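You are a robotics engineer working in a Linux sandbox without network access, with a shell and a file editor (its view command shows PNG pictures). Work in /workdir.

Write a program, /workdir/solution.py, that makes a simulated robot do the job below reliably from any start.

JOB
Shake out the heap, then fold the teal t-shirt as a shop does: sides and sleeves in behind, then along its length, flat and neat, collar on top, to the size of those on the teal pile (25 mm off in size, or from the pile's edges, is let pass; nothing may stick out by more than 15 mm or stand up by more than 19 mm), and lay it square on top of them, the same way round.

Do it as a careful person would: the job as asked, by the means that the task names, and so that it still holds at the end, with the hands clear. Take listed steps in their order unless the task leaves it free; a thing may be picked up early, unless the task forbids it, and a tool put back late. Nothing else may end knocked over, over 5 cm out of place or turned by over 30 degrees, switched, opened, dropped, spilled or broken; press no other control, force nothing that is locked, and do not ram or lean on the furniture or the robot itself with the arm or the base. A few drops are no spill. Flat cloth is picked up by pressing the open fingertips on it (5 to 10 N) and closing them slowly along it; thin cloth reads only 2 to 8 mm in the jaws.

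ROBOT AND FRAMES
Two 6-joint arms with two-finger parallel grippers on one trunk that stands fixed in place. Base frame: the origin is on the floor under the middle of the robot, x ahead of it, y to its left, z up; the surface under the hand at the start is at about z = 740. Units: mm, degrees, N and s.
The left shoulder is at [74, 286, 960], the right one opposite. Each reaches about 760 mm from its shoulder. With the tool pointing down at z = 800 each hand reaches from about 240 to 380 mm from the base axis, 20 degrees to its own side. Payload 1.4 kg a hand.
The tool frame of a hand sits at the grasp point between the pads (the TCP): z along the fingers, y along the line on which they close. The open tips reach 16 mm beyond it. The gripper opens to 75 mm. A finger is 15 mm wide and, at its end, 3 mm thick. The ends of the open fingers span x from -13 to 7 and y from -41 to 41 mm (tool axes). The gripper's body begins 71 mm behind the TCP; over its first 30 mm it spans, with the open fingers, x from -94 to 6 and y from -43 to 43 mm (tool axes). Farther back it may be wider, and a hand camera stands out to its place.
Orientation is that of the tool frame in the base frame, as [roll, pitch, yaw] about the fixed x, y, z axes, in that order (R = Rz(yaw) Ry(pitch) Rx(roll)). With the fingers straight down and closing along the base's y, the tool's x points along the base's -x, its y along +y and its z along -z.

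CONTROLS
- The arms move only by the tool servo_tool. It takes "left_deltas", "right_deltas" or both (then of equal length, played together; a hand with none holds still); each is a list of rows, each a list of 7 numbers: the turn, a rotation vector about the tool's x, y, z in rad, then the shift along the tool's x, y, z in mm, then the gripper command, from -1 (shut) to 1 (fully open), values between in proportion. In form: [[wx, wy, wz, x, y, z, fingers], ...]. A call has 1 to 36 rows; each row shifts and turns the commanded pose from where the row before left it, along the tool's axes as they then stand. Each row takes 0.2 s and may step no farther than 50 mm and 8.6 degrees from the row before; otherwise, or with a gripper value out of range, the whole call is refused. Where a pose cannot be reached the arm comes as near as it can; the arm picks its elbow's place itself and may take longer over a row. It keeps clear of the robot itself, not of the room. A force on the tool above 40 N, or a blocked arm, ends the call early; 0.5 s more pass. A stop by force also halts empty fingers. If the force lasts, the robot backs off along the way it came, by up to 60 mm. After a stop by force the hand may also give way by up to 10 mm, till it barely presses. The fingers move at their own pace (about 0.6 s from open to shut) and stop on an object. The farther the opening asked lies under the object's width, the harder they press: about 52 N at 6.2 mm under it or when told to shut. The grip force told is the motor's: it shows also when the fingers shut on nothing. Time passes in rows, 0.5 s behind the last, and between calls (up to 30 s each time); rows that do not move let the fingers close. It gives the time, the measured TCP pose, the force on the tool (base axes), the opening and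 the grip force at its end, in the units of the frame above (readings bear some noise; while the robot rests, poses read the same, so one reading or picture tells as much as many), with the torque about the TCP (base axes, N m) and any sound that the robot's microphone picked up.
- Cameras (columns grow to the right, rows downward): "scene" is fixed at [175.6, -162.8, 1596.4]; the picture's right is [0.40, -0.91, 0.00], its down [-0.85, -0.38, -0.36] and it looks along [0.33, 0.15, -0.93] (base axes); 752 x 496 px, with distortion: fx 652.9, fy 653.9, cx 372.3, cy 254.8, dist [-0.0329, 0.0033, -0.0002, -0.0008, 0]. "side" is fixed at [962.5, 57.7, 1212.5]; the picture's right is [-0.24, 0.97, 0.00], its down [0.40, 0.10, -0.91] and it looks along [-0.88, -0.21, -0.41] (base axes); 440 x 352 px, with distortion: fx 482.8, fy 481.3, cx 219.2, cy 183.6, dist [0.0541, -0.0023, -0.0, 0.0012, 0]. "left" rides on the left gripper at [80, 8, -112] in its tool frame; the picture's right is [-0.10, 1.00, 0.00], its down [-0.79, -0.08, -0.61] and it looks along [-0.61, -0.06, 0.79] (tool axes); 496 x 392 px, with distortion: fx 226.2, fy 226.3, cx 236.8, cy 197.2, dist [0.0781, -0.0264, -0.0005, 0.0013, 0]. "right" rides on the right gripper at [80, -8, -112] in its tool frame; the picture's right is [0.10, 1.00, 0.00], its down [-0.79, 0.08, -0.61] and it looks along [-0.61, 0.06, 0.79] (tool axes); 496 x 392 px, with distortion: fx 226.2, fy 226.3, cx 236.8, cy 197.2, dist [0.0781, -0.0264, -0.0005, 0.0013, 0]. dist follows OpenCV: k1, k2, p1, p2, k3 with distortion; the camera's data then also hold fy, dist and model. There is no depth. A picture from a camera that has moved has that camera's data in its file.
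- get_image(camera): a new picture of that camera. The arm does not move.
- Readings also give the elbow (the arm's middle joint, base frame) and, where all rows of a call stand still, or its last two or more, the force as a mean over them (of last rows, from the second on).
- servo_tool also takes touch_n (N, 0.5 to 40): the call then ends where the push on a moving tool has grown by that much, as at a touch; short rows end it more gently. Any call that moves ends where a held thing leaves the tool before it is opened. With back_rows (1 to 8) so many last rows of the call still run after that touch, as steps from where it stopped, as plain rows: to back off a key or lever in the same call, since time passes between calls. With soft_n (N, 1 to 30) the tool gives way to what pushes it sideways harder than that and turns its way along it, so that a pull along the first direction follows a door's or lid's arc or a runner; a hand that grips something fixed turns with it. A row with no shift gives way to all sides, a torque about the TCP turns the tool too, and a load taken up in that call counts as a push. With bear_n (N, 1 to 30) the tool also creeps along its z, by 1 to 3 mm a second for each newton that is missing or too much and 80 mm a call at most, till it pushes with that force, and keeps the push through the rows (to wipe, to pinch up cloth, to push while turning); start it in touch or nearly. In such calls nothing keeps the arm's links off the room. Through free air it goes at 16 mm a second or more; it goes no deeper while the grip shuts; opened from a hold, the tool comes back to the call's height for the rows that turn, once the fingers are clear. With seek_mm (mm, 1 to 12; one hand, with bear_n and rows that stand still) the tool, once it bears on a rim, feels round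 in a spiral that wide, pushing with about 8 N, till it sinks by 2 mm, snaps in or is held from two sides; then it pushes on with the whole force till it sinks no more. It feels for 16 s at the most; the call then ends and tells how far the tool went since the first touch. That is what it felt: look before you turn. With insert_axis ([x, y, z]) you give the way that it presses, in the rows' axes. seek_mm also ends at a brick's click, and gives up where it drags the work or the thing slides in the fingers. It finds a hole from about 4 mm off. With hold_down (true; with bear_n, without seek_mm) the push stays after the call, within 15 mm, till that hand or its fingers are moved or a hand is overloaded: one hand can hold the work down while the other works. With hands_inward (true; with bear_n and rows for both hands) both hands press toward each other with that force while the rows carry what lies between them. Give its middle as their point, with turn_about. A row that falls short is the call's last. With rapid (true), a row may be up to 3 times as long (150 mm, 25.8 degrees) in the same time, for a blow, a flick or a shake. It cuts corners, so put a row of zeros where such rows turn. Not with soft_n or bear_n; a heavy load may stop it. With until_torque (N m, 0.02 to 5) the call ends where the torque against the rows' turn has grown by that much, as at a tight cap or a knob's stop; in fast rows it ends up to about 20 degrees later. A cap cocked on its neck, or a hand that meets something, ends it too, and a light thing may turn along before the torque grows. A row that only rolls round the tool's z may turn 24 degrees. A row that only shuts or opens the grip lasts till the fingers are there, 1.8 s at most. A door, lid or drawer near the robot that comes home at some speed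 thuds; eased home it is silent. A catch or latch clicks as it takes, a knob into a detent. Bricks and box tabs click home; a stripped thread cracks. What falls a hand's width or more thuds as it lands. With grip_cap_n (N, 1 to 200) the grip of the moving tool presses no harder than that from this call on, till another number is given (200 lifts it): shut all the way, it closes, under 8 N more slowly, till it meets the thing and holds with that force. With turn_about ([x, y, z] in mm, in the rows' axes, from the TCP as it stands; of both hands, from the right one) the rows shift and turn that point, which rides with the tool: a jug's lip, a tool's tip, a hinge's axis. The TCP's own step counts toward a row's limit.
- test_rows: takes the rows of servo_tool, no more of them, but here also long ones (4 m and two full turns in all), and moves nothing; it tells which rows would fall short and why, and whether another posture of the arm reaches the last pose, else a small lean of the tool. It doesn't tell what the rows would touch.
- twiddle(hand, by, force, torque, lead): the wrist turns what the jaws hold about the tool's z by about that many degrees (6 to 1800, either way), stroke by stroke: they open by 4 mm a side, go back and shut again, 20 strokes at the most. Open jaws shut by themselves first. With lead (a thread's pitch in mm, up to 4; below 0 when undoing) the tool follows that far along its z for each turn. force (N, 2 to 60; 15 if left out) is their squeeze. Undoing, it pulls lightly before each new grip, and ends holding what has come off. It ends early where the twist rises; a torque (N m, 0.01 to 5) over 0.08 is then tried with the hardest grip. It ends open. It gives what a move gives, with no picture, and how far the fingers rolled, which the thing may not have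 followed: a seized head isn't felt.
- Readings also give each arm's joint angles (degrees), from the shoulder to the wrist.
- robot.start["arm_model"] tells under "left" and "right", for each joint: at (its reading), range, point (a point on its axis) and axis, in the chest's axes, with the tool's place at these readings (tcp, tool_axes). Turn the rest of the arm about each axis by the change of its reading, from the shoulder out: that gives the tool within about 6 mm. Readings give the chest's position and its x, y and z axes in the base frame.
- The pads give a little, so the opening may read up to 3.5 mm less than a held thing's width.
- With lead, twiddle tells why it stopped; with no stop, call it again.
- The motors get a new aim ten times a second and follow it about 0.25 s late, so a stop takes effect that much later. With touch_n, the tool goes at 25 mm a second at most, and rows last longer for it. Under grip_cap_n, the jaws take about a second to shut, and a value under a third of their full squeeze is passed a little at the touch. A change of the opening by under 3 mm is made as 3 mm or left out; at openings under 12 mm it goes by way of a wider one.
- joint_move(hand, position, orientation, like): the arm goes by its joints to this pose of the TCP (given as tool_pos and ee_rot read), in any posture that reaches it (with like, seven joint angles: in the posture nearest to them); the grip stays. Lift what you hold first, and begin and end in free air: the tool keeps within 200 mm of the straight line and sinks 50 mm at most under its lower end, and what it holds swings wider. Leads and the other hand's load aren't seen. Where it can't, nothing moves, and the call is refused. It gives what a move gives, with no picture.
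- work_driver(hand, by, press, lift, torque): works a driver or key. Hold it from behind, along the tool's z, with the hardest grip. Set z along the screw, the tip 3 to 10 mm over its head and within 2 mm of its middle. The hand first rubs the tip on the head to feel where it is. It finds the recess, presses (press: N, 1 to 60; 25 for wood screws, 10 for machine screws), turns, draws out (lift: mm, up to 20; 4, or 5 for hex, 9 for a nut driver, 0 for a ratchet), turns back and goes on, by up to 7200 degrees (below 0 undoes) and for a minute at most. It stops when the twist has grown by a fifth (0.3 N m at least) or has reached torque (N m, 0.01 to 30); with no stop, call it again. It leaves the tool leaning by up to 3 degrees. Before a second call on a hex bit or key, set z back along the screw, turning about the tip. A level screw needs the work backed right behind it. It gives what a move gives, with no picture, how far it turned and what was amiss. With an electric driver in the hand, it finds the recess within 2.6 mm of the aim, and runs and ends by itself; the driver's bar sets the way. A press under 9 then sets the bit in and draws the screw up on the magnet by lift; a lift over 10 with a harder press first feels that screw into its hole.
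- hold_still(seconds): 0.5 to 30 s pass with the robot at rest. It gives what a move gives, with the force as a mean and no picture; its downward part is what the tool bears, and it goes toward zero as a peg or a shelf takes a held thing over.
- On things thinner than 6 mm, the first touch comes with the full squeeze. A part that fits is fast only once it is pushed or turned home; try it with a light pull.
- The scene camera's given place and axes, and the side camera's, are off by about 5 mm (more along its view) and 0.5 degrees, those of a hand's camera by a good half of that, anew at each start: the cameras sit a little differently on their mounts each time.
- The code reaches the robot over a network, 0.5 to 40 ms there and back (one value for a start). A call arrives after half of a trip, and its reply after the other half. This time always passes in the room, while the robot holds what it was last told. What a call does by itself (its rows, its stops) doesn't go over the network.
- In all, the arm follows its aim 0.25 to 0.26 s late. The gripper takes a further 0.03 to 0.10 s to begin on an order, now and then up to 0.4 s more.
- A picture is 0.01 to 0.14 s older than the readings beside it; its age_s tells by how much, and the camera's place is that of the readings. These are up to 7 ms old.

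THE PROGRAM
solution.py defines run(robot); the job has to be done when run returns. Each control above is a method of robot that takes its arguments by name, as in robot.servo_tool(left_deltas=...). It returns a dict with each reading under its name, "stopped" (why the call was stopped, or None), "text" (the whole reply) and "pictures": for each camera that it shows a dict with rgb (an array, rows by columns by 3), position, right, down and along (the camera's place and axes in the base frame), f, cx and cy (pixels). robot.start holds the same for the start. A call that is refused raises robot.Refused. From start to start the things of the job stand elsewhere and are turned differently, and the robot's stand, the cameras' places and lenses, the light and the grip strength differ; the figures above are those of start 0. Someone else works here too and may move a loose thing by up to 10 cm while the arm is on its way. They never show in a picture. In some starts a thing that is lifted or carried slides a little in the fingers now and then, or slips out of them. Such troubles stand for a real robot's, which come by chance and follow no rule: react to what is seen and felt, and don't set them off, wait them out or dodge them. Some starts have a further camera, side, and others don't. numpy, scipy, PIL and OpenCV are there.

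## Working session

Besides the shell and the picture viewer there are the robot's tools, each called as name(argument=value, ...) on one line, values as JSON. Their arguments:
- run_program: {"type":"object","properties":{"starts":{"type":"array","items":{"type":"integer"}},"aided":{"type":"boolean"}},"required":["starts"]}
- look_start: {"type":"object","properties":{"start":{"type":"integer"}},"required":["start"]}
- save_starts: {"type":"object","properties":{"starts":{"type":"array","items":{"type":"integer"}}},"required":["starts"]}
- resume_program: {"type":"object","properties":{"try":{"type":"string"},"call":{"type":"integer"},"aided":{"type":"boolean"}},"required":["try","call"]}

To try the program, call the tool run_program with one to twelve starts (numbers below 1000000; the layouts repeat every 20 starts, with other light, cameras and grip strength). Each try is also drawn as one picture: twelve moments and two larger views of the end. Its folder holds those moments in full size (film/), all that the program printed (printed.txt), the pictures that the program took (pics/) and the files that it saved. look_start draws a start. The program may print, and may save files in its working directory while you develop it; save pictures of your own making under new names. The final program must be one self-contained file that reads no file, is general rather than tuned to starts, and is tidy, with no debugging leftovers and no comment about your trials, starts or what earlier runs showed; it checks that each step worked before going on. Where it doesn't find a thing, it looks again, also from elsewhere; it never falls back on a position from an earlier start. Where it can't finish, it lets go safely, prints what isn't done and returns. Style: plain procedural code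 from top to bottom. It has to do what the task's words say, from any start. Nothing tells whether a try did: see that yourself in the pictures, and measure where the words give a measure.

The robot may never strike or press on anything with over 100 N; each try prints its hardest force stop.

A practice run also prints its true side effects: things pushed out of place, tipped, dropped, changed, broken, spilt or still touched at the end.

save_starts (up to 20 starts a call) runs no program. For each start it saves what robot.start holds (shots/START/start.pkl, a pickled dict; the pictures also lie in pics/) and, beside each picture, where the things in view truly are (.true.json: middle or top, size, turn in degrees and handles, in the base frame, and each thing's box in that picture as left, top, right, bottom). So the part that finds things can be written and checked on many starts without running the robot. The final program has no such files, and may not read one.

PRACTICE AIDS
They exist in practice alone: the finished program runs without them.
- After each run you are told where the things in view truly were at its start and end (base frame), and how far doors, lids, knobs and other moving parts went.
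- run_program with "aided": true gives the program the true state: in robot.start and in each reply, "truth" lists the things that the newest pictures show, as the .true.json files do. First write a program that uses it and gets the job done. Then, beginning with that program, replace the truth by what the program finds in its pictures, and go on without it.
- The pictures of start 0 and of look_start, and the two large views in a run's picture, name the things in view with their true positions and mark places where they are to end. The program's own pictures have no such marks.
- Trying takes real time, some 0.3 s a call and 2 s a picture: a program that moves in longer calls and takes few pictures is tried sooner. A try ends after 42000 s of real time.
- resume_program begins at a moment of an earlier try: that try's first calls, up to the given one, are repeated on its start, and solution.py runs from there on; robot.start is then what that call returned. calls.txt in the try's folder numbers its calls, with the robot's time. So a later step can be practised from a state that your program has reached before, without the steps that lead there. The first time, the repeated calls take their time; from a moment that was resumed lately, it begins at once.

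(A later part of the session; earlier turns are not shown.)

```bash
cd /workdir; cat > w/lg.py <<'E'
import sys,re
out=''
for l in open(sys.argv[1]):
    l=l.rstrip()
    m=re.match(r'#(\d+) real (\S+) sim (\S+) ?(.*)',l)
    if m: out+=f"\n#{m[1]} {float(m[2]):.0f}r {m[3]}s {m[4][:90]}"; continue
    m=re.match(r'\s+([lr]) (\[.*?\]) err (\[.*?\]) \[.*?\] F (\[.*?\]) w (\S+)',l)
    if m:
        f=lambda s:','.join('%.0f'%float(v) for v in re.findall(r'-?\d+\.?\d*(?:e-?\d+)?',s))
        out+=f" |{m[1]} {f(m[2])} e{f(m[3])} F{f(m[4])} w{m[5]}"; continue
    out+='\n  '+l.strip().replace(', ',',').replace('.0','')[:160]
L=out.split('\n'); a=int(sys.argv[2]) if len(sys.argv)>2 else 0; b=int(sys.argv[3]) if len(sys.argv)>3 else 9999
n=0
for l in L:
    m=re.match(r'#(\d+)',l)
    if m: n=int(m[1])
    if a<=n<=b: print(l)
E
python3 w/lg.py runs/007_start3/log.txt 10 | cut -c1-170; python3 w/lg.py runs/007_start31/log.txt 22 | cut -c1-250
```

```text
#10 4r 26.4s  |r 236,-424,1187 e1,-2,-1 F0,0,-2 w75.0
  SURVEY heap 10
  T [[500,20,744],[521,-86,742],[382,13,752],[566,-8,741]] neck [465,-182,745] open 0.12 top 884
  grasp right [392.   6. 756.] az 54 tilt 0 dev 0
#11 3r 30.4s  |r 391,6,910 e-1,-0,4 F1,1,1 w53.1
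#12 8r 31.9s  |r 394,9,761 e3,3,21 F-4,-2,7 w52.9
#13 17r 33.3s  |r 400,8,761 e8,2,21 F0,0,8 w2.4
  T [[500,20,744],[521,-86,742],[394,2,750],[566,-9,741]] neck [465,-182,745] open 0.11 top 884
#14 81r 39.2s  |r 355,66,1506 e5,6,-14 F-1,-2,-6 w2.2
  T [[343,134,742],[333,30,959],[353,73,1510],[379,12,808]] neck [276,122,1139] open 07 top 1527
#15 30r 42.3s  |r 352,62,1514 e2,2,-6 F0,0,0 w2.2
  T [[353,113,746],[345,18,969],[349,70,1518],[387,5,818]] neck [278,110,1146] open 06 top 1535
#16 41r 46.4s  |r 398,-418,1150 e-2,2,-0 F-2,2,-3 w2.2
#17 13r 47.5s  |l 271,272,1189 e-0,1,1 F-0,-1,-0 w75.0
#19 51r 52.5s  |l 304,47,1180 e-1,3,-2 F-0,3,-2 w75.0
#21 56r 57.5s  |l 271,271,1189 e-0,0,2 F0,-1,1 w75.0
  SURVEY tip 21
  T [[367,80,742],[414,-204,745],[394,-424,1141],[407,-73,741]] neck [303,-365,789] open 0.24 top 1149
  far corner 0
  grasp left [369.  65. 756.] az 7 tilt 0 dev 0
#22 36r 60.5s  |l 365,70,850 e-3,5,4 F-3,2,-1 w53.1
#23 19r 61.8s  |l 370,64,761 e1,-1,21 F-1,2,7 w52.9
#24 20r 63.2s  |l 372,56,760 e4,-9,20 F-1,1,5 w3.2
  T [[355,58,753],[414,-203,745],[394,-424,1141],[407,-73,741]] neck [302,-365,790] open 0.24 top 1149
#25 26r 65.3s  |l 366,63,894 e-3,-2,-6 F-1,0,-1 w3.2 |r 396,-418,1148 e-4,2,-2 F-1,1,-3 w2.2
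#26 42r 69.8s  |l 522,268,1319 e2,-2,-11 F-1,-1,-3 w3.2 |r 518,-407,1324 e-2,3,-6 F-2,0,-2 w2.2
  w 680 gap 675
#27 8r 70.6s  |l 521,289,1323 e1,-6,-7 F-2,-2,-4 w3.2 |r 524,-427,1315 e4,8,-15 F-1,2,-3 w2.2
  w 730 gap 717
#28 12r 71.8s  |l 520,290,1323 e0,-10,-7 F-0,-2,-1 w3.2 |r 521,-465,1325 e1,15,-5 F-1,2,-3 w2.2
  w 780 gap 755
#29 12r 73.1s  |l 519,282,1323 e-1,-18,-7 F-0,-4,-1 w3.2 |r 527,-505,1326 e7,25,-4 F-1,4,-4 w2.2
  w 830 gap 787
  T [[519,268,1305],[519,-32,1054],[529,-513,1324],[544,49,892]] neck [530,-301,1005] open 0.1 top 1346
#30 25r 75.4s  |l 522,281,1315 e2,-19,-15 F2,-3,1 w3.2 |r 532,-508,1316 e12,22,-14 F-1,4,-2 w2.2
  T [[521,266,1297],[523,-37,1044],[534,-516,1313],[653,46,910]] neck [628,-302,1014] open 0.23 top 1339
#31 54r 80.6s  |l 301,287,828 e1,-13,-2 F2,-2,-2 w3.1 |r 297,-514,827 e-3,16,-3 F2,1,-0 w2.2
  T [[283,288,822],[441,-29,742],[292,-511,816],[639,41,741]] neck [516,-311,750] open 0.5 top 836
#32 13r 81.8s  |r 298,-525,826 e-2,5,-4 F1,-0,-1 w48.9
#33 10r 82.9s  |r 299,-530,934 e-1,0,-6 F-2,1,-2 w48.9
#34 20r 85.2s  |r 234,-426,1186 e-0,-3,-2 F-1,-0,-2 w74.8
#36 53r 91.3s  |r 306,-46,1179 e1,-3,-3 F-0,1,1 w74.8
#38 50r 97.3s  |r 236,-423,1187 e1,-1,-0 F2,1,1 w74.8
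  SURVEY second 38
  T [[283,296,822],[447,-8,741],[304,-395,800],[649,46,741]] neck [499,-297,743] open 0.51 top 836
  grasp right [635.  40. 756.] az -302 tilt 50 dev -55
#39 34r 101.8s  |r 631,29,854 e1,-2,8 F-2,-2,1 w52.8
#40 10r 103.2s  |r 635,33,756 e5,2,17 F-0,0,1 w52.8
#41 23r 105.1s  |r 636,34,755 e6,4,15 F-1,0,2 w3.2
  T [[283,296,822],[447,-8,742],[304,-395,800],[646,49,747]] neck [500,-296,743] open 0.51 top 836
#42 31r 107.7s  |l 329,248,949 e-1,-2,-1 F-3,1,-1 w3.1 |r 633,34,884 e-2,-6,-16 F-1,-2,-1 w2.9
#43 43r 112.1s  |l 329,279,1390 e-1,-1,-10 F0,-2,1 w3.1 |r 334,-195,1390 e4,5,-10 F1,-0,3 w2.9
  w 480 gap 474
#44 12r 113.4s  |l 329,294,1394 e-1,-6,-6 F0,-2,-1 w3.1 |r 332,-220,1394 e2,10,-6 F-1,3,-3 w2.9
  w 530 gap 515
#45 10r 114.5s  |l 326,286,1393 e-4,-14,-7 F0,-5,-3 w3.1 |r 335,-259,1392 e5,21,-8 F-0,6,1 w2.9
  w 580 gap 546
  T [[326,278,1374],[346,308,996],[292,-78,772],[349,-248,1399]] neck [312,-233,1044] open 0.11 top 1417
#46 26r 117.4s  |l 324,285,1398 e-6,-15,-2 F-1,-5,-1 w3.1 |r 330,-259,1399 e0,21,-1 F0,3,-2 w2.9
  T [[324,277,1379],[347,317,1001],[288,-76,785],[344,-248,1407]] neck [304,-237,1051] open 0.11 top 1425
#47 25r 119.9s  |l 596,278,888 e-4,-22,-12 F-1,-3,-1 w3.1 |r 600,-258,892 e-0,22,-8 F3,4,-0 w2.9
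  T [[582,263,877],[709,313,742],[540,-89,741],[610,-249,872]] neck [596,-185,742] open 0.31 top 902
#48 45r 123.4s  |l 282,286,776 e2,-14,0 F3,-4,-1 w3.1 |r 286,-270,775 e6,10,0 F1,3,-1 w2.9
  T [[265,286,769],[626,358,742],[519,-92,741],[293,-266,752]] neck [559,-271,744] open 0.69 top 787
#49 10r 124.4s  |l 279,297,775 e-1,-3,-0 F1,-0,-0 w49.1 |r 280,-280,775 e-0,0,-0 F0,-1,-1 w48.9
#50 10r 125.5s  |l 278,299,883 e-2,-1,-2 F1,-0,-1 w49.1 |r 277,-280,882 e-3,-0,-3 F-0,-1,-2 w48.9
#51 2r 127.9s  |l 272,268,1186 e1,-2,-2 F1,1,2 w75.0 |r 235,-423,1186 e1,-0,-2 F-0,0,-2 w74.8
#53 3r 132.9s  |l 305,47,1179 e0,4,-3 F-0,2,-1 w75.0
#55 3r 137.8s  |l 272,271,1189 e0,0,2 F0,-1,1 w75.0
#56 4r 143.8s  |r 306,-45,1180 e1,-2,-2 F0,0,-0 w74.8
#58 4r 149.9s  |r 235,-423,1187 e0,-1,-0 F-0,-0,-2 w74.8
  SURVEY flat 58
  T [[281,274,742],[618,360,742],[519,-92,741],[286,-267,750]] neck [559,-271,744] open 0.71 top 787
#22 7r 53.5s  |l 523,33,847 e0,-1,-0 F-5,4,-0 w53.0
#23 25r 54.8s  |l 533,26,773 e10,-7,32 F-1,1,9 w52.8
#24 20r 55.7s  |l 537,20,771 e14,-14,30 F1,-2,7 w4.5
  T [[524,55,742],[555,-59,742],[407,36,751],[600,25,741]] neck [500,-156,745] open 0.12 top 870
#25 27r 56.9s  |l 529,26,778 e2,-8,-122 F-6,2,2 w4.2 |r 434,-169,1257 e34,251,107 F-1,0,-1 w0.0
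#26 56r 60.6s  |l 586,156,1216 e66,-114,-114 F4,-1,1 w3.8 |r 398,-28,1413 e-122,382,83 F1,2,4 w0.0
  w 680 gap 329
  T [[646,209,1179],[591,146,867],[413,19,752],[687,233,747]] neck [620,-21,744] open 0.12 top 1216
#27 27r 62.9s  |l 589,156,1220 e69,-114,-110 F-4,1,-4 w3.8 |r 405,-20,1400 e-115,390,70 F-1,-1,-3 w0.0
  T [[665,181,1156],[593,135,867],[404,31,748],[606,209,741]] neck [637,63,744] open 0.1 top 1221
#28 14r 64.2s  |l 642,147,1146 e342,-123,316 F2,-0,1 w3.8 |r 469,10,1334 e169,420,504 F-4,-2,-6 w0.0
  T [[716,174,1063],[641,138,783],[405,33,748],[607,225,741]] neck [637,60,743] open 0.13 top 1126
#29 19r 66.3s  |r 470,11,1333 e170,421,503 F2,1,1 w48.5
#30 12r 67.5s  |r 392,-60,1359 e92,350,419 F1,-0,2 w48.5
#31 22r 69.4s  |r 274,-192,1418 e40,230,230 F0,0,1 w75.0
#33 23r 71.8s  |r 240,-144,1360 e-64,-101,178 F0,-0,0 w75.0
#35 72r 77.9s  |r 365,-287,1027 e130,135,-160 F-0,1,0 w75.0
  SURVEY second 35
  T [[712,174,1069],[639,138,784],[405,33,748],[607,225,741]] neck [637,60,743] open 0.13 top 1133
```

```bash
cd /workdir; ls; ls runs; cat w/kin.py; cat w/dev.py
```

```text
pics
runs
shots
solution.py
start0
w
002_start13
003_start3
004_start3
005_start0
005_start13
005_start19
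005_start3
005_start4
005_start7
006_start11
006_start13
006_start23
006_start3
006_start31
006_start43
006_start63
006_start73
007_start3
007_start31
007_start51
007_start71
import numpy as np
from scipy.spatial.transform import Rotation as Rot
SIDE={'left':1.0,'right':-1.0}
LO=np.array([-148,-88,2,-88,2,-118.]); HI=np.array([173,118,175,88,178,118.])
def ik(hand,p,R):
    W=p-166.2*R[:,2]-44.4*R[:,0]-np.array([60,300*SIDE[hand],960])
    a=np.arctan2(W[1],W[0]); er=np.array([np.cos(a),np.sin(a),0]); et=np.array([-np.sin(a),np.cos(a),0])
    z=R[:,2]; lat=np.arcsin(np.clip(z@et,-1,1)); phi=np.arctan2(z@er,z[2])
    if phi<-np.pi/2: phi+=2*np.pi
    r=np.hypot(W[0],W[1])-20-74*np.sin(phi); h=W[2]-74*np.cos(phi)
    D=np.hypot(r,h); c=(D*D-264**2-252.3**2)/(2*264*252.3)
    e=np.arccos(np.clip(c,-1,1)); q2=np.arctan2(r,h)-np.arctan2(252.3*np.sin(e),264+252.3*np.cos(e))
    q3=e+np.radians(13.76); q4=phi-q2-q3
    x0=np.cos(phi)*er-np.sin(phi)*np.array([0,0,1.]); y0=np.cross(z,x0)
    q6=np.arctan2(R[:,0]@y0,R[:,0]@x0)
    return np.degrees([a,q2,q3,q4,lat,q6]),D
def rot(e): return Rot.from_euler('xyz',e,degrees=True).as_matrix()
if __name__=='__main__':
    import pickle
    for s in (0,2,3,18):
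        d=pickle.load(open(f'shots/{s}/start.pkl','rb'))
        for h in SIDE:
            q,D=ik(h,np.array(d[h+'_tool_pos']),rot(d[h+'_ee_rot']))
            print(h,q.round(1),D.round(),d[h+'_joint angles'])
import numpy as np, time, os, sys, pickle
from scipy.spatial.transform import Rotation as Rot
from kin import *
DOWN=np.diag([-1.,1,-1])
def rz(a): return Rot.from_euler('z',a,degrees=True).as_matrix()
def ry(a): return Rot.from_euler('y',a,degrees=True).as_matrix()
def rx(a): return Rot.from_euler('x',a,degrees=True).as_matrix()
def tool(az,tilt,roll=0,lat=0): return rz(az)@ry(-tilt)@rx(lat)@DOWN@rz(roll)
def fk(hand,q):
    a,q2,q3,q4,lat,q6=np.radians(q)
    er=np.array([np.cos(a),np.sin(a),0]); et=np.array([-np.sin(a),np.cos(a),0]); ez=np.array([0,0,1.])
    d=lambda t:np.sin(t)*er+np.cos(t)*ez
    phi=q2+q3+q4
    W=np.array([60,300*SIDE[hand],960])+20*er+264*d(q2)+252.3*d(q2+q3-np.radians(13.76))+74*d(phi)
    z=np.cos(lat)*d(phi)+np.sin(lat)*et; x0=np.cos(phi)*er-np.sin(phi)*ez; y0=np.cross(z,x0)
    x=np.cos(q6)*x0+np.sin(q6)*y0
    return W+166.2*z+44.4*x,np.stack([x,np.cross(z,x),z],1)
def ok(hand,p,R,m=3):
    q,D=ik(hand,np.array(p,float),R)
    return D<513 and -88+m<q[1]<118-m and 2<q[2]<175-m and abs(q[3])<88-m and abs(q[4])<88-m and abs(q[5])<118-m
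def azim(hand,p): return np.degrees(np.arctan2(p[1]-300*SIDE[hand],p[0]-60))
def auto(hand,p,roll=0,mint=0):
    for t in range(int(mint),170,1):
        R=tool(azim(hand,p),t,roll)
        if ok(hand,p,R): return R
    raise Exception(f'unreachable {hand} {p}')
def quiet():
    sys.stdout=open("log.txt","w")
class Dev:
    def __init__(s,robot,resume=None):
        s.robot=robot; st=s.last=robot.start; s.n=0; s.t0=time.time()
        s.cmd={h:[np.array(st[h+'_tool_pos'],float),rot(st[h+'_ee_rot']),1.0 if st[h+'_grip_width']>30 else -1.0] for h in SIDE}
        s.truth=None; s.note(st)
    def note(s,r):
        for t in r.get('truth',[]):
            if t['name']=='teal t-shirt': s.truth=t
    def show(s,r,t0,hands):
        s.n+=1; s.note(r)
        print(f"#{s.n} real {time.time()-t0:.1f} sim {r.get('time_s')} {r['stopped'] or ''}")
        if 'time_s' in r:
            s.last=r
            for h in hands:
                print('   ',h[0],r[h+'_tool_pos'],'err',(np.array(r[h+'_tool_pos'])-s.cmd[h][0]).round(1),np.degrees(Rot.from_matrix(rot(r[h+'_ee_rot'])@s.cmd[h][1].T).as_rotvec()).round(1),'F',r[h+'_contact_force'],'w',r[h+'_grip_width'])
        sys.stdout.flush()
    def pt(s):
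        t=s.truth
        if t: print('    T',[[int(v) for v in c] for c in t['own_corners']],'neck',t['neck'],'open',t['lies_open'],'top',t['top_z'])
    def sync(s,h):
        s.cmd[h][0]=np.array(s.last[h+'_tool_pos'],float); s.cmd[h][1]=rot(s.last[h+'_ee_rot'])
    def rows(s,paths,**k):
        """paths: hand -> list of (p,R,g), one per row"""
        n=len(next(iter(paths.values())))
        for i0 in range(0,n,36):
            kk=dict(k)
            for h,path in paths.items():
                rows=[]
                for p,R,g in path[i0:i0+36]:
                    p0,R0,g0=s.cmd[h]; g=g0 if g is None else g
                    rows.append([*map(float,Rot.from_matrix(R0.T@R).as_rotvec()),*map(float,R0.T@(np.array(p,float)-p0)),float(g)])
                    s.cmd[h]=[np.array(p,float),R,g]
                kk[h+'_deltas']=rows
            t0=time.time(); r=s.robot.servo_tool(**kk); s.show(r,t0,paths)
            if r['stopped']:
                for h in paths: s.sync(h)
                break
        return r
    def path(s,step=45,deg=8,**k):
        """hand=[(p,R,g),...] waypoints, same count for both"""
        tg={h:k.pop(h) for h in list(k) if h in SIDE}
        cur={h:s.cmd[h] for h in tg}; out={h:[] for h in tg}
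        for j in range(len(next(iter(tg.values())))):
            n=1; nx={}
            for h in tg:
                p,R,g=tg[h][j]; p=cur[h][0] if p is None else np.array(p,float); R=cur[h][1] if R is None else R
                nx[h]=(p,R,g)
                n=max(n,int(np.ceil(np.linalg.norm(p-cur[h][0])/step)),int(np.ceil(np.degrees(Rot.from_matrix(cur[h][1].T@R).magnitude())/deg)))
            for h in tg:
                p,R,g=nx[h]; w=Rot.from_matrix(cur[h][1].T@R).as_rotvec()
                for i in range(1,n+1): out[h].append((cur[h][0]+(p-cur[h][0])*i/n,cur[h][1]@Rot.from_rotvec(w*i/n).as_matrix(),g))
                cur[h]=nx[h]
        return s.rows(out,**k)
    def go(s,step=45,**k):
        return s.path(step=step,**{a:([b] if a in SIDE else b) for a,b in k.items()})
    def goq(s,**k):
        """joint-space straight line"""
        tg={h:k.pop(h) for h in list(k) if h in SIDE}; wp={}
        for h,(q,g) in tg.items():
            q0=ik(h,*s.cmd[h][:2])[0]
            wp[h]=[(*fk(h,q0+(np.array(q)-q0)*i/3),g) for i in (1,2,3)]
        return s.path(**wp,**k)
    def pic(s,c):
        t0=time.time(); r=s.robot.get_image(camera=c); s.n+=1; s.note(r); return r['pictures'][c]
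    def hold(s,t):
        t0=time.time(); r=s.robot.hold_still(seconds=t); s.show(r,t0,SIDE); return r
def startno(): return int(os.getcwd().split('start')[-1].split('_')[0])
def grasp_R(hand,p,cdir,maxtilt=50,wdev=1.0):
    best=None
    for flip in (0,180):
        for dev in range(-90,91,5):
            az=cdir-90+flip+dev
            for t in range(0,maxtilt+1,2):
                R=tool(az,t)
                if ok(hand,np.array(p)+[0,0,-5],R,5) and ok(hand,np.array(p)+[0,0,60],R,3):
                    q=ik(hand,np.array(p,float),R)[0]
                    c=abs(dev)*wdev+0.6*t+0.1*abs(q[5])
                    if best is None or c<best[0]: best=(c,R,az,t,dev)
                    break
    if best is None: raise Exception(f'no grasp {hand} {p}')
    print('   grasp',hand,np.round(p),'az %.0f tilt %d dev %d'%best[2:])
    return best[1]
def tip_off(R):
    c=[R@np.array([x,0,16.]) for x in (-13,7)]
    return np.array([*(R@np.array([0,0,14.]))[:2],min(c[0][2],c[1][2])])
def goj(d,**k):
    tg={h:(ik(h,np.array(k[h][0],float),k[h][1])[0],k[h][2]) for h in k if h in SIDE}
    return d.goq(**tg)
def pinch(d,pts,width=1.0,force=7,slow=1,z=740):
    P={}
    for h,(p,cdir) in pts.items():
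        R=grasp_R(h,[p[0],p[1],z+16],cdir)
        P[h]=(np.array([p[0],p[1],z])-tip_off(R),R)
    goj(d,**{h:(p+[0,0,110],R,width) for h,(p,R) in P.items()})
    d.path(**{h:[(p+[0,0,30],R,width),(p+[0,0,2],R,width)] for h,(p,R) in P.items()})
    d.rows({h:[(p+[0,0,2],R,width)]*2+[(p+[0,0,2],R,width+(-1-width)*(i+1)/slow) for i in range(slow)] for h,(p,R) in P.items()},bear_n=force)
    for h in P: print('   gf',d.last[h+'_grip_force'])
def carry(d,step=45,**k):
    """hand=[p,...] waypoints; orientation picked for reach"""
    tg={h:k.pop(h) for h in list(k) if h in SIDE}; wp={h:[] for h in tg}
    cur={h:d.cmd[h][0] for h in tg}
    for j in range(len(next(iter(tg.values())))):
        n=int(max(1,max(np.ceil(np.linalg.norm(np.array(tg[h][j])-cur[h])/130) for h in tg)))
        for h in tg:
            for i in range(1,n+1):
                p=cur[h]+(np.array(tg[h][j])-cur[h])*i/n
                wp[h].append((p,auto(h,p,mint=k.get('mint',0)),None))
            cur[h]=np.array(tg[h][j],float)
    k.pop('mint',0)
    return d.path(step=step,**wp,**k)
def shake(d,hands,v,n=3):
    v=np.array(v,float)
    d.rows({h:[(d.cmd[h][0]+v*a,d.cmd[h][1],None) for a in [1,1,0,0]*n] for h in hands},rapid=True)
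PARK={'left':[-5,-25,75,80,0,0],'right':[-35,-25,75,80,0,0]}
VIEW={'left':[-70,0,78,80,42,110],'right':[70,0,78,80,-42,-110]}
PARK={'left':[-8,-25,80,80,0,0],'right':[-35,-25,80,80,0,0]}
def survey(d,hands=('left','right'),tag=''):
    d.goq(**{h:(PARK[h],1) for h in hands}); d.pic('scene')
    for h in hands:
        d.goq(**{h:(VIEW[h],1)}); d.pic(h); d.goq(**{h:(PARK[h],1)})
    print('SURVEY',tag,d.n); d.pt()
def lean(hand,p,R0,m=4):
    a=azim(hand,p)
    for t in range(0,170,2):
        for dy in (0,10,-10,20,-20,30,-30,45,-45):
            R=rz(a)@ry(-t)@rz(-a)@rz(dy)@R0
            if ok(hand,p,R,m): return R
    raise Exception(f'unreachable {hand} {p}')
def pinch(d,pts,width=0.4,press=16,z=740,hover=90):
    P={}
    for h,(p,cdir) in pts.items():
        R=grasp_R(h,[p[0],p[1],z+16],cdir)
        P[h]=(np.array([p[0],p[1],z])-tip_off(R),R)
    goj(d,**{h:(p+[0,0,hover],R,width) for h,(p,R) in P.items()})
    d.path(**{h:[(p+[0,0,20],R,width),(p+[0,0,-press/2],R,width),(p+[0,0,-press],R,width)] for h,(p,R) in P.items()})
    d.rows({h:[(p+[0,0,-press],R,-1)] for h,(p,R) in P.items()})
    d.yaw=getattr(d,'yaw',{})
    for h,(p,R) in P.items(): d.yaw[h]=np.degrees(np.arctan2(R[1,1],R[0,1]))-90
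def plan(d,h,pts,fade=True):
    out=[]
    for p in pts:
        p=np.array(p,float); a=azim(h,p); k=np.clip((p[2]-900)/350,0,1) if fade else 0
        y=d.yaw[h]; y=y+((a-y+180)%360-180)*k
        if fade and k>0: d.yaw[h]=y if k<1 else a
        out.append((p,lean(h,p,tool(y,0)),None))
    return out
def carry(d,step=45,fade=True,**k):
    tg={h:k.pop(h) for h in list(k) if h in SIDE}; wp={h:[] for h in tg}
    cur={h:d.cmd[h][0] for h in tg}
    for j in range(len(next(iter(tg.values())))):
        n=int(max(1,max(np.ceil(np.linalg.norm(np.array(tg[h][j])-cur[h])/(3*step-1)) for h in tg)))
        for h in tg:
            wp[h]+=[cur[h]+(np.array(tg[h][j])-cur[h])*i/n for i in range(1,n+1)]
            cur[h]=np.array(tg[h][j],float)
    return d.path(step=step,**{h:plan(d,h,wp[h],fade) for h in tg},**k)
def meas(d,h): return np.array(d.last[h+'_tool_pos'])
def stretch(d,mid,u,z,w0):
    mid=np.array([mid[0],mid[1],z]); u=np.array([u[0],u[1],0]); w=w0
    def at(w):
        l=mid+u*w/2; 
        if l[1]>300: l=l-u*(l[1]-300)/u[1]
        return l,l-u*w
    l,r=at(w); carry(d,left=[l],right=[r])
    while w<900:
        gap=np.linalg.norm(meas(d,'left')-meas(d,'right')); print('   w',w,'gap',gap.round())
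        if w-gap>30: break
        w+=50; l,r=at(w); carry(d,left=[l],right=[r])
    return gap
def fling(d,x1,xend,drop=4,dx=0):
    P={}
    for h in SIDE:
        p=d.cmd[h][0]; top=np.array([x1,p[1],p[2]-40]); low=np.array([x1+dx,p[1],900])
        P[h]=plan(d,h,[p+(top-p)*i/3 for i in (1,2,3)]+[top+(low-top)*i/drop for i in range(1,drop+1)])
    d.path(step=149,deg=25,rapid=True,**P); d.pt()
    carry(d,**{h:[[xend+60,d.cmd[h][0][1],800],[xend,d.cmd[h][0][1],775]] for h in SIDE})
def letgo(d,hands,up=110):
    d.go(**{h:(None,None,0.3) for h in hands})
    d.go(**{h:(d.cmd[h][0]+[0,0,up],lean(h,d.cmd[h][0]+[0,0,up],d.cmd[h][1]),0.3) for h in hands})
def corner(d,i,inset=15,toward=None):
    t=d.truth; c=np.array(t['own_corners'][i][:2]); m=np.array(t['centre'][:2]) if toward is None else np.array(toward[:2])
    u=(m-c)/np.linalg.norm(m-c)
    return c+u*inset, np.degrees(np.arctan2(u[1],u[0]))
```

```bash
cd /workdir; cat solution.py; cat w/u.py; cat w/cal1.py; cat w/lg.py
```

```text
import sys; sys.path.insert(0,'/workdir/w')
from dev import *
def run(robot):
    quiet(); s=startno(); v=s//20
    d=Dev(robot)
    for h in SIDE:
        p=d.cmd[h][0].copy(); p[2]=max(p[2],990)
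        d.go(**{h:(p,None,1)})
    survey(d,tag='heap')
    p,a=corner(d,2,12)
    pinch(d,{'right':(p,a)},hover=150); d.pt()
    carry(d,right=[[p[0],p[1],900],[400,80,1250],[350,60,1520]]); d.pt()
    shake(d,['right'],[0,0,-100],2); d.pt()
    carry(d,right=[[380,-170,1400],[400,-420,1150]]); survey(d,['left'],'tip')
    oc=np.array(d.truth['own_corners']); i=int(np.argmax(oc[:,1])); print('far corner',i)
    p,a=corner(d,i,15)
    pinch(d,{'left':(p,a)}); d.pt()
    carry(d,left=[[p[0],p[1],900]],right=[d.cmd['right'][0]])
    g=stretch(d,[520,-70],[0,1],1330,680); d.pt()
    shake(d,SIDE,[-100,0,0],2); d.pt()
    carry(d,**{h:[[600,d.cmd[h][0][1],1200],[300,d.cmd[h][0][1],830]] for h in SIDE}); d.pt()
    j={0:3,1:3,3:1}[i]
    if i==1: print('odd')
    letgo(d,['right']); survey(d,['right'],'second')
    p,a=corner(d,j,15)
    pinch(d,{'right':(p,a)}); d.pt()
    carry(d,left=[[330,250,950]],right=[[p[0],p[1],900]])
    g=stretch(d,[330,40],[0,1],1400,480); d.pt()
    shake(d,SIDE,[0,0,-80],2); d.pt()
    fling(d,[600,600,560,600][v%4],280,drop=[4,4,4,5][v%4],dx=[0,50,80,0][v%4]); d.pt()
    letgo(d,SIDE); survey(d,tag='flat')
import numpy as np,cv2,json,pickle
def loadpic(png):
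    p=json.load(open(png[:-4]+'.json'))
    for k in ('position','right','down','along','dist'): p[k]=np.array(p[k],float)
    p['rgb']=cv2.imread(png)[:,:,::-1].copy()
    return p
def project(p,P):
    P=np.asarray(P,float); d=P-p['position']
    z=d@p['along']; zz=np.maximum(z,1e-3); x=d@p['right']/zz; y=d@p['down']/zz
    k1,k2,p1,p2,k3=p['dist']; r2=x*x+y*y
    ok=(z>1)&(r2<2.6)
    r2=np.minimum(r2,4)
    s=1+k1*r2+k2*r2**2+k3*r2**3
    u=p['f']*(x*s+2*p1*x*y+p2*(r2+2*x*x))+p['cx']; v=p['fy']*(y*s+p1*(r2+2*y*y)+2*p2*x*y)+p['cy']
    return np.stack([np.where(ok,u,-99),np.where(ok,v,-99)],-1)
def ortho(p,z=740,x0=-50,x1=1150,y0=-850,y1=750,res=2.0):
    xs=np.arange(x1,x0,-res); ys=np.arange(y1,y0,-res)
    X,Y=np.meshgrid(xs,ys,indexing='ij')
    uv=project(p,np.stack([X,Y,np.full_like(X,z)],-1)).astype(np.float32)
    im=cv2.remap(np.ascontiguousarray(p['rgb'][:,:,::-1]),uv[...,0],uv[...,1],cv2.INTER_LINEAR)
    return im,(lambda x,y:(int(round((y1-y)/res)),int(round((x1-x)/res))))
def grid(im,f,step=100):
    for x in range(0,1200,step):
        for y in range(-800,800,step):
            cv2.circle(im,f(x,y),3 if (x%500==0 and y%500==0) else 1,(0,0,255),-1)
    return im
def tile(ims,n):
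    h=max(i.shape[0] for i in ims); w=max(i.shape[1] for i in ims)
    ims=[cv2.copyMakeBorder(i,0,h-i.shape[0]+2,0,w-i.shape[1]+2,cv2.BORDER_CONSTANT,value=(255,255,255)) for i in ims]
    while len(ims)%n: ims.append(ims[0]*0)
    return np.vstack([np.hstack(ims[i:i+n]) for i in range(0,len(ims),n)])
import sys,glob; sys.path.insert(0,'w')
from u import *
from scipy.optimize import least_squares
from scipy.spatial.transform import Rotation as Rot
from scipy.ndimage import map_coordinates,gaussian_filter
def moved(p,w,t=(0,0,0)):
    q=dict(p); R=Rot.from_rotvec(np.radians(w)).as_matrix()
    for k in ('right','down','along'): q[k]=R@p[k]
    q['position']=p['position']+t; return q
def table_pts(T):
    x,y,a,W,D=T; a=np.radians(a); u=np.array([np.cos(a),np.sin(a),0]); v=np.array([np.sin(a),-np.cos(a),0]); o=np.array([x,y,740])
    s=np.linspace(0.02,0.98,60)[:,None]
    P=np.vstack([o+v*W*s,o+u*D*s,o+u*D+v*W*s,o+v*W+u*D*s]); N=np.repeat([u,v,-u,-v],60,0)
    return P,N
def search(p,T,rad):
    P,N=table_pts(T); a=project(p,P); tn=np.cross(N,[0,0,1]); t=project(p,P+tn)-a; n=np.stack([t[:,1],-t[:,0]],1); n/=np.linalg.norm(n,axis=1,keepdims=True)+1e-9
    n*=np.sign(((project(p,P+N)-a)*n).sum(1))[:,None]
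    g=p.setdefault('g',gaussian_filter(np.log(p['rgb'].mean(2)+8),0.8)); H,W=g.shape
    s=np.arange(-rad,rad+.01,0.25); Q=a[:,None]+n[:,None]*s[None,:,None]
    I=map_coordinates(g,[Q[...,1],Q[...,0]],order=1,mode='nearest'); G=I[:,4:]-I[:,:-4]; k=G.argmax(1); e=Q[np.arange(len(Q)),k+2]
    ok=(a[:,0]>3)&(a[:,0]<W-4)&(a[:,1]>3)&(a[:,1]<H-4)&(G.max(1)>0.04)&(k>0)&(k<G.shape[1]-1)
    return e,n,ok
for s,T0 in ((3,(208,365,-2)),(13,(160,390,13)),(7,(250,310,-12)),(0,(290,290,-14)),(4,(290,310,-11)),(19,(90,450,17))):
    fs=sorted(glob.glob(f'runs/005_start{s}/pics/*.png')); ps=[loadpic(f) for f in fs if ('scene' in f and '006' in f) or (('left' in f or 'right' in f) and '000_' not in f)][:-1]
    n=len(ps); T=np.array([*T0,1400,800.]); w=np.zeros((n,3))
    for rad in (25,15,8,4,3):
        obs=[search(moved(p,w[i]),T,rad) for i,p in enumerate(ps)]
        def res(x):
            P,_=table_pts(x[:5]); r=[]
            for i,p in enumerate(ps):
                e,nn,ok=obs[i]; ww=x[5+3*i:8+3*i]
                r.append(((project(moved(p,ww),P)-e)*nn).sum(1)[ok]); r.append(ww/(0.3 if i==0 else 6))
            return np.concatenate(r)
        x=least_squares(res,np.r_[T,w.ravel()],loss='cauchy',f_scale=max(0.5,rad/5),max_nfev=25).x; T=x[:5]; w=x[5:].reshape(n,3)
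    print(s,T.round(1)); ims=[]
    for i,p in enumerate(ps):
        e,nn,ok=obs[i]; q=moved(p,w[i]); r=((project(q,table_pts(T)[0])-e)*nn).sum(1)
        A=np.stack([p['right'],p['down'],p['along']])
        if s in(3,13): print('  ',i,'w base',w[i].round(1),'cam',(A@w[i]).round(1),'inl',(ok&(abs(r)<1)).reshape(4,60).sum(1))
        im=p['rgb'][:,:,::-1].copy()
        for a in project(q,table_pts(T)[0]): cv2.circle(im,tuple(int(round(v)) for v in a),1,(0,0,255),-1)
        ims.append(cv2.resize(im,(330,261),interpolation=cv2.INTER_AREA))
    cv2.imwrite(f'w/cal{s}.png',tile(ims,6))
import sys,re
out=''
for l in open(sys.argv[1]):
    l=l.rstrip()
    m=re.match(r'#(\d+) real (\S+) sim (\S+) ?(.*)',l)
    if m: out+=f"\n#{m[1]} {float(m[2]):.0f}r {m[3]}s {m[4][:90]}"; continue
    m=re.match(r'\s+([lr]) (\[.*?\]) err (\[.*?\]) \[.*?\] F (\[.*?\]) w (\S+)',l)
    if m:
        f=lambda s:','.join('%.0f'%float(v) for v in re.findall(r'-?\d+\.?\d*(?:e-?\d+)?',s))
        out+=f" |{m[1]} {f(m[2])} e{f(m[3])} F{f(m[4])} w{m[5]}"; continue
    out+='\n  '+l.strip().replace(', ',',').replace('.0','')[:160]
L=out.split('\n'); a=int(sys.argv[2]) if len(sys.argv)>2 else 0; b=int(sys.argv[3]) if len(sys.argv)>3 else 9999
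n=0
for l in L:
    m=re.match(r'#(\d+)',l)
    if m: n=int(m[1])
    if a<=n<=b: print(l)
```

```bash
cd /workdir; for s in 31 51 71; do echo == $s; python3 w/lg.py runs/007_start$s/log.txt 0 22; done
```

```text
== 31

#1 0r 0.8s  |l 317,324,996 e0,0,0 F-0,1,1 w75.0
#2 1r 1.9s  |r 395,-302,986 e-2,0,-4 F-1,-0,-1 w75.0
#3 2r 4.2s  |l 272,270,1186 e1,-1,-2 F-0,1,-2 w75.0 |r 235,-422,1188 e0,0,0 F0,1,-0 w75.0
#5 3r 9.2s  |l 305,44,1181 e0,1,-1 F-0,-0,0 w75.0
#7 3r 14.2s  |l 271,271,1188 e-0,1,0 F1,0,1 w75.0
#8 4r 20.1s  |r 304,-47,1182 e-1,-4,0 F-0,1,1 w75.0
#10 4r 26.1s  |r 236,-424,1185 e1,-1,-3 F0,0,-2 w75.0
  SURVEY heap 10
  T [[525,49,744],[552,-55,742],[408,36,752],[593,24,741]] neck [501,-154,745] open 0.12 top 884
  grasp right [418.  30. 756.] az 57 tilt 2 dev 0
#11 2r 28.7s  |r 465,-186,1058 e60,-203,159 F-3,-0,-3 w53.0
#12 1r 30.2s  |r 523,-170,913 e106,-199,173 F-1,1,1 w53.0
#13 1r 31.3s  |r 524,-170,910 e106,-199,170 F1,-1,1 w0.0
  T [[525,49,744],[552,-55,742],[408,36,752],[593,24,741]] neck [501,-154,745] open 0.12 top 884
#14 2r 34.6s  |r 436,-168,1259 e86,-228,-261 F-1,-1,-0 w0.0
  T [[525,49,744],[552,-55,742],[408,36,752],[593,24,741]] neck [501,-154,745] open 0.12 top 884
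#15 3r 38.1s  |r 437,-166,1259 e87,-226,-261 F-2,0,-2 w0.0
  T [[525,49,744],[552,-55,742],[408,36,752],[593,24,741]] neck [501,-154,745] open 0.12 top 884
#16 1r 39.1s  |r 436,-168,1258 e36,252,108 F-1,1,-2 w0.0
#17 1r 40.2s  |l 271,271,1188 e-0,1,0 F1,-0,1 w75.0
#19 3r 45.2s  |l 305,45,1180 e1,2,-2 F-0,1,-2 w75.0
#21 3r 50.1s  |l 272,271,1188 e1,1,-0 F-0,-1,-1 w75.0
  SURVEY tip 21
  T [[525,49,744],[552,-55,742],[408,36,752],[593,24,741]] neck [501,-154,745] open 0.12 top 884
  far corner 0
  grasp left [526.  34. 756.] az 5 tilt 16 dev 0
#22 7r 53.5s  |l 523,33,847 e0,-1,-0 F-5,4,-0 w53.0
== 51

#1 1r 1.3s  |l 270,290,995 e0,0,0 F0,-0,-0 w74.9
#2 1r 2.4s  |r 396,-303,985 e-1,-1,-5 F-2,0,-2 w74.9
#3 2r 4.7s  |l 272,271,1186 e1,0,-2 F1,2,-1 w74.9 |r 234,-420,1188 e-0,2,-0 F-1,-0,-0 w74.9
#5 3r 9.7s  |l 304,46,1179 e-1,3,-3 F0,2,-1 w74.9
#7 3r 14.6s  |l 271,272,1187 e-0,1,-0 F-0,-1,2 w74.9
#8 4r 20.7s  |r 305,-45,1181 e-0,-2,-1 F0,-2,-3 w74.9
#10 4r 26.6s  |r 236,-424,1187 e1,-1,-1 F1,1,-1 w74.9
  SURVEY heap 10
  T [[525,49,744],[552,-55,742],[408,36,752],[593,24,741]] neck [501,-154,745] open 0.12 top 884
  grasp right [418.  30. 756.] az 57 tilt 2 dev 0
#11 2r 29.2s  |r 462,-186,1059 e57,-203,160 F-5,-1,-2 w53.0
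#12 1r 30.8s  |r 522,-169,913 e104,-198,173 F-1,0,1 w53.0
#13 1r 31.7s  |r 522,-169,911 e104,-198,170 F-3,-1,0 w0.0
  T [[525,49,744],[552,-55,742],[408,36,752],[593,24,741]] neck [501,-154,745] open 0.12 top 884
#14 2r 34.7s  |r 440,-167,1240 e90,-227,-280 F-1,-2,-2 w0.0
  T [[525,49,744],[552,-55,742],[408,36,752],[593,24,741]] neck [501,-154,745] open 0.12 top 884
#15 2r 37.7s  |r 442,-172,1239 e92,-232,-281 F-2,-1,-2 w0.0
  T [[525,49,744],[552,-55,742],[408,36,752],[593,24,741]] neck [501,-154,745] open 0.12 top 884
#16 1r 38.7s  |r 441,-174,1241 e41,246,91 F-2,-0,-2 w0.0
#17 1r 39.9s  |l 271,272,1187 e-0,1,-0 F0,-1,1 w74.9
#19 3r 44.8s  |l 304,46,1178 e-1,3,-4 F0,0,0 w74.9
#21 4r 49.8s  |l 272,271,1188 e1,1,-0 F-0,-0,0 w74.9
  SURVEY tip 21
  T [[525,49,744],[552,-55,742],[408,36,752],[593,24,741]] neck [501,-154,745] open 0.12 top 884
  far corner 0
  grasp left [526.  34. 756.] az 5 tilt 16 dev 0
#22 7r 53.1s  |l 522,36,849 e-0,2,2 F-5,3,-1 w53.0
== 71

#1 0r 0.8s  |l 264,294,995 e0,0,0 F0,0,0 w75.0
#2 0r 1.5s  |r 272,-6,996 e0,0,0 F0,-0,0 w75.0
#3 2r 4.6s  |l 272,269,1185 e0,-1,-3 F0,2,-1 w75.0 |r 233,-423,1187 e-2,-1,-1 F2,0,2 w75.0
#5 3r 9.6s  |l 305,45,1183 e-0,2,1 F-1,1,0 w75.0
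#7 3r 14.5s  |l 272,270,1188 e0,-1,0 F-1,-1,-1 w75.0
#8 4r 20.4s  |r 305,-47,1181 e-0,-3,-1 F1,-2,-2 w75.0
#10 3r 26.4s  |r 237,-424,1187 e2,-2,-1 F-1,-0,-2 w75.0
  SURVEY heap 10
  T [[525,49,744],[552,-55,742],[408,36,752],[593,24,741]] neck [501,-154,745] open 0.12 top 884
  grasp right [418.  30. 756.] az 57 tilt 2 dev 0
#11 2r 29.0s  |r 465,-186,1057 e60,-203,158 F-3,-2,-2 w52.9
#12 1r 30.5s  |r 520,-170,913 e102,-200,173 F0,-1,1 w52.9
#13 1r 31.6s  |r 519,-170,909 e101,-199,169 F-2,-1,1 w0.0
  T [[525,49,744],[552,-55,742],[408,36,752],[593,24,741]] neck [501,-154,745] open 0.12 top 884
#14 2r 34.2s  |r 461,-173,1161 e111,-233,-359 F-1,-1,-2 w0.0
  T [[525,49,744],[552,-55,742],[408,36,752],[593,24,741]] neck [501,-154,745] open 0.12 top 884
#15 2r 36.6s  |r 458,-170,1163 e108,-230,-357 F-4,-1,-3 w0.0
  T [[525,49,744],[552,-55,742],[408,36,752],[593,24,741]] neck [501,-154,745] open 0.12 top 884
#16 1r 37.5s  |r 457,-172,1162 e57,248,12 F2,1,2 w0.0
#17 1r 38.6s  |l 272,270,1188 e0,-1,0 F-0,0,0 w75.0
#19 3r 43.5s  |l 305,46,1182 e0,3,0 F0,3,-2 w75.0
#21 3r 48.6s  |l 272,270,1188 e1,0,0 F-0,0,2 w75.0
  SURVEY tip 21
  T [[525,49,744],[552,-55,742],[408,36,752],[593,24,741]] neck [501,-154,745] open 0.12 top 884
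  far corner 0
  grasp left [526.  34. 756.] az 5 tilt 16 dev 0
#22 6r 51.8s  |l 526,33,847 e3,-1,-1 F-6,4,-1 w52.9
```

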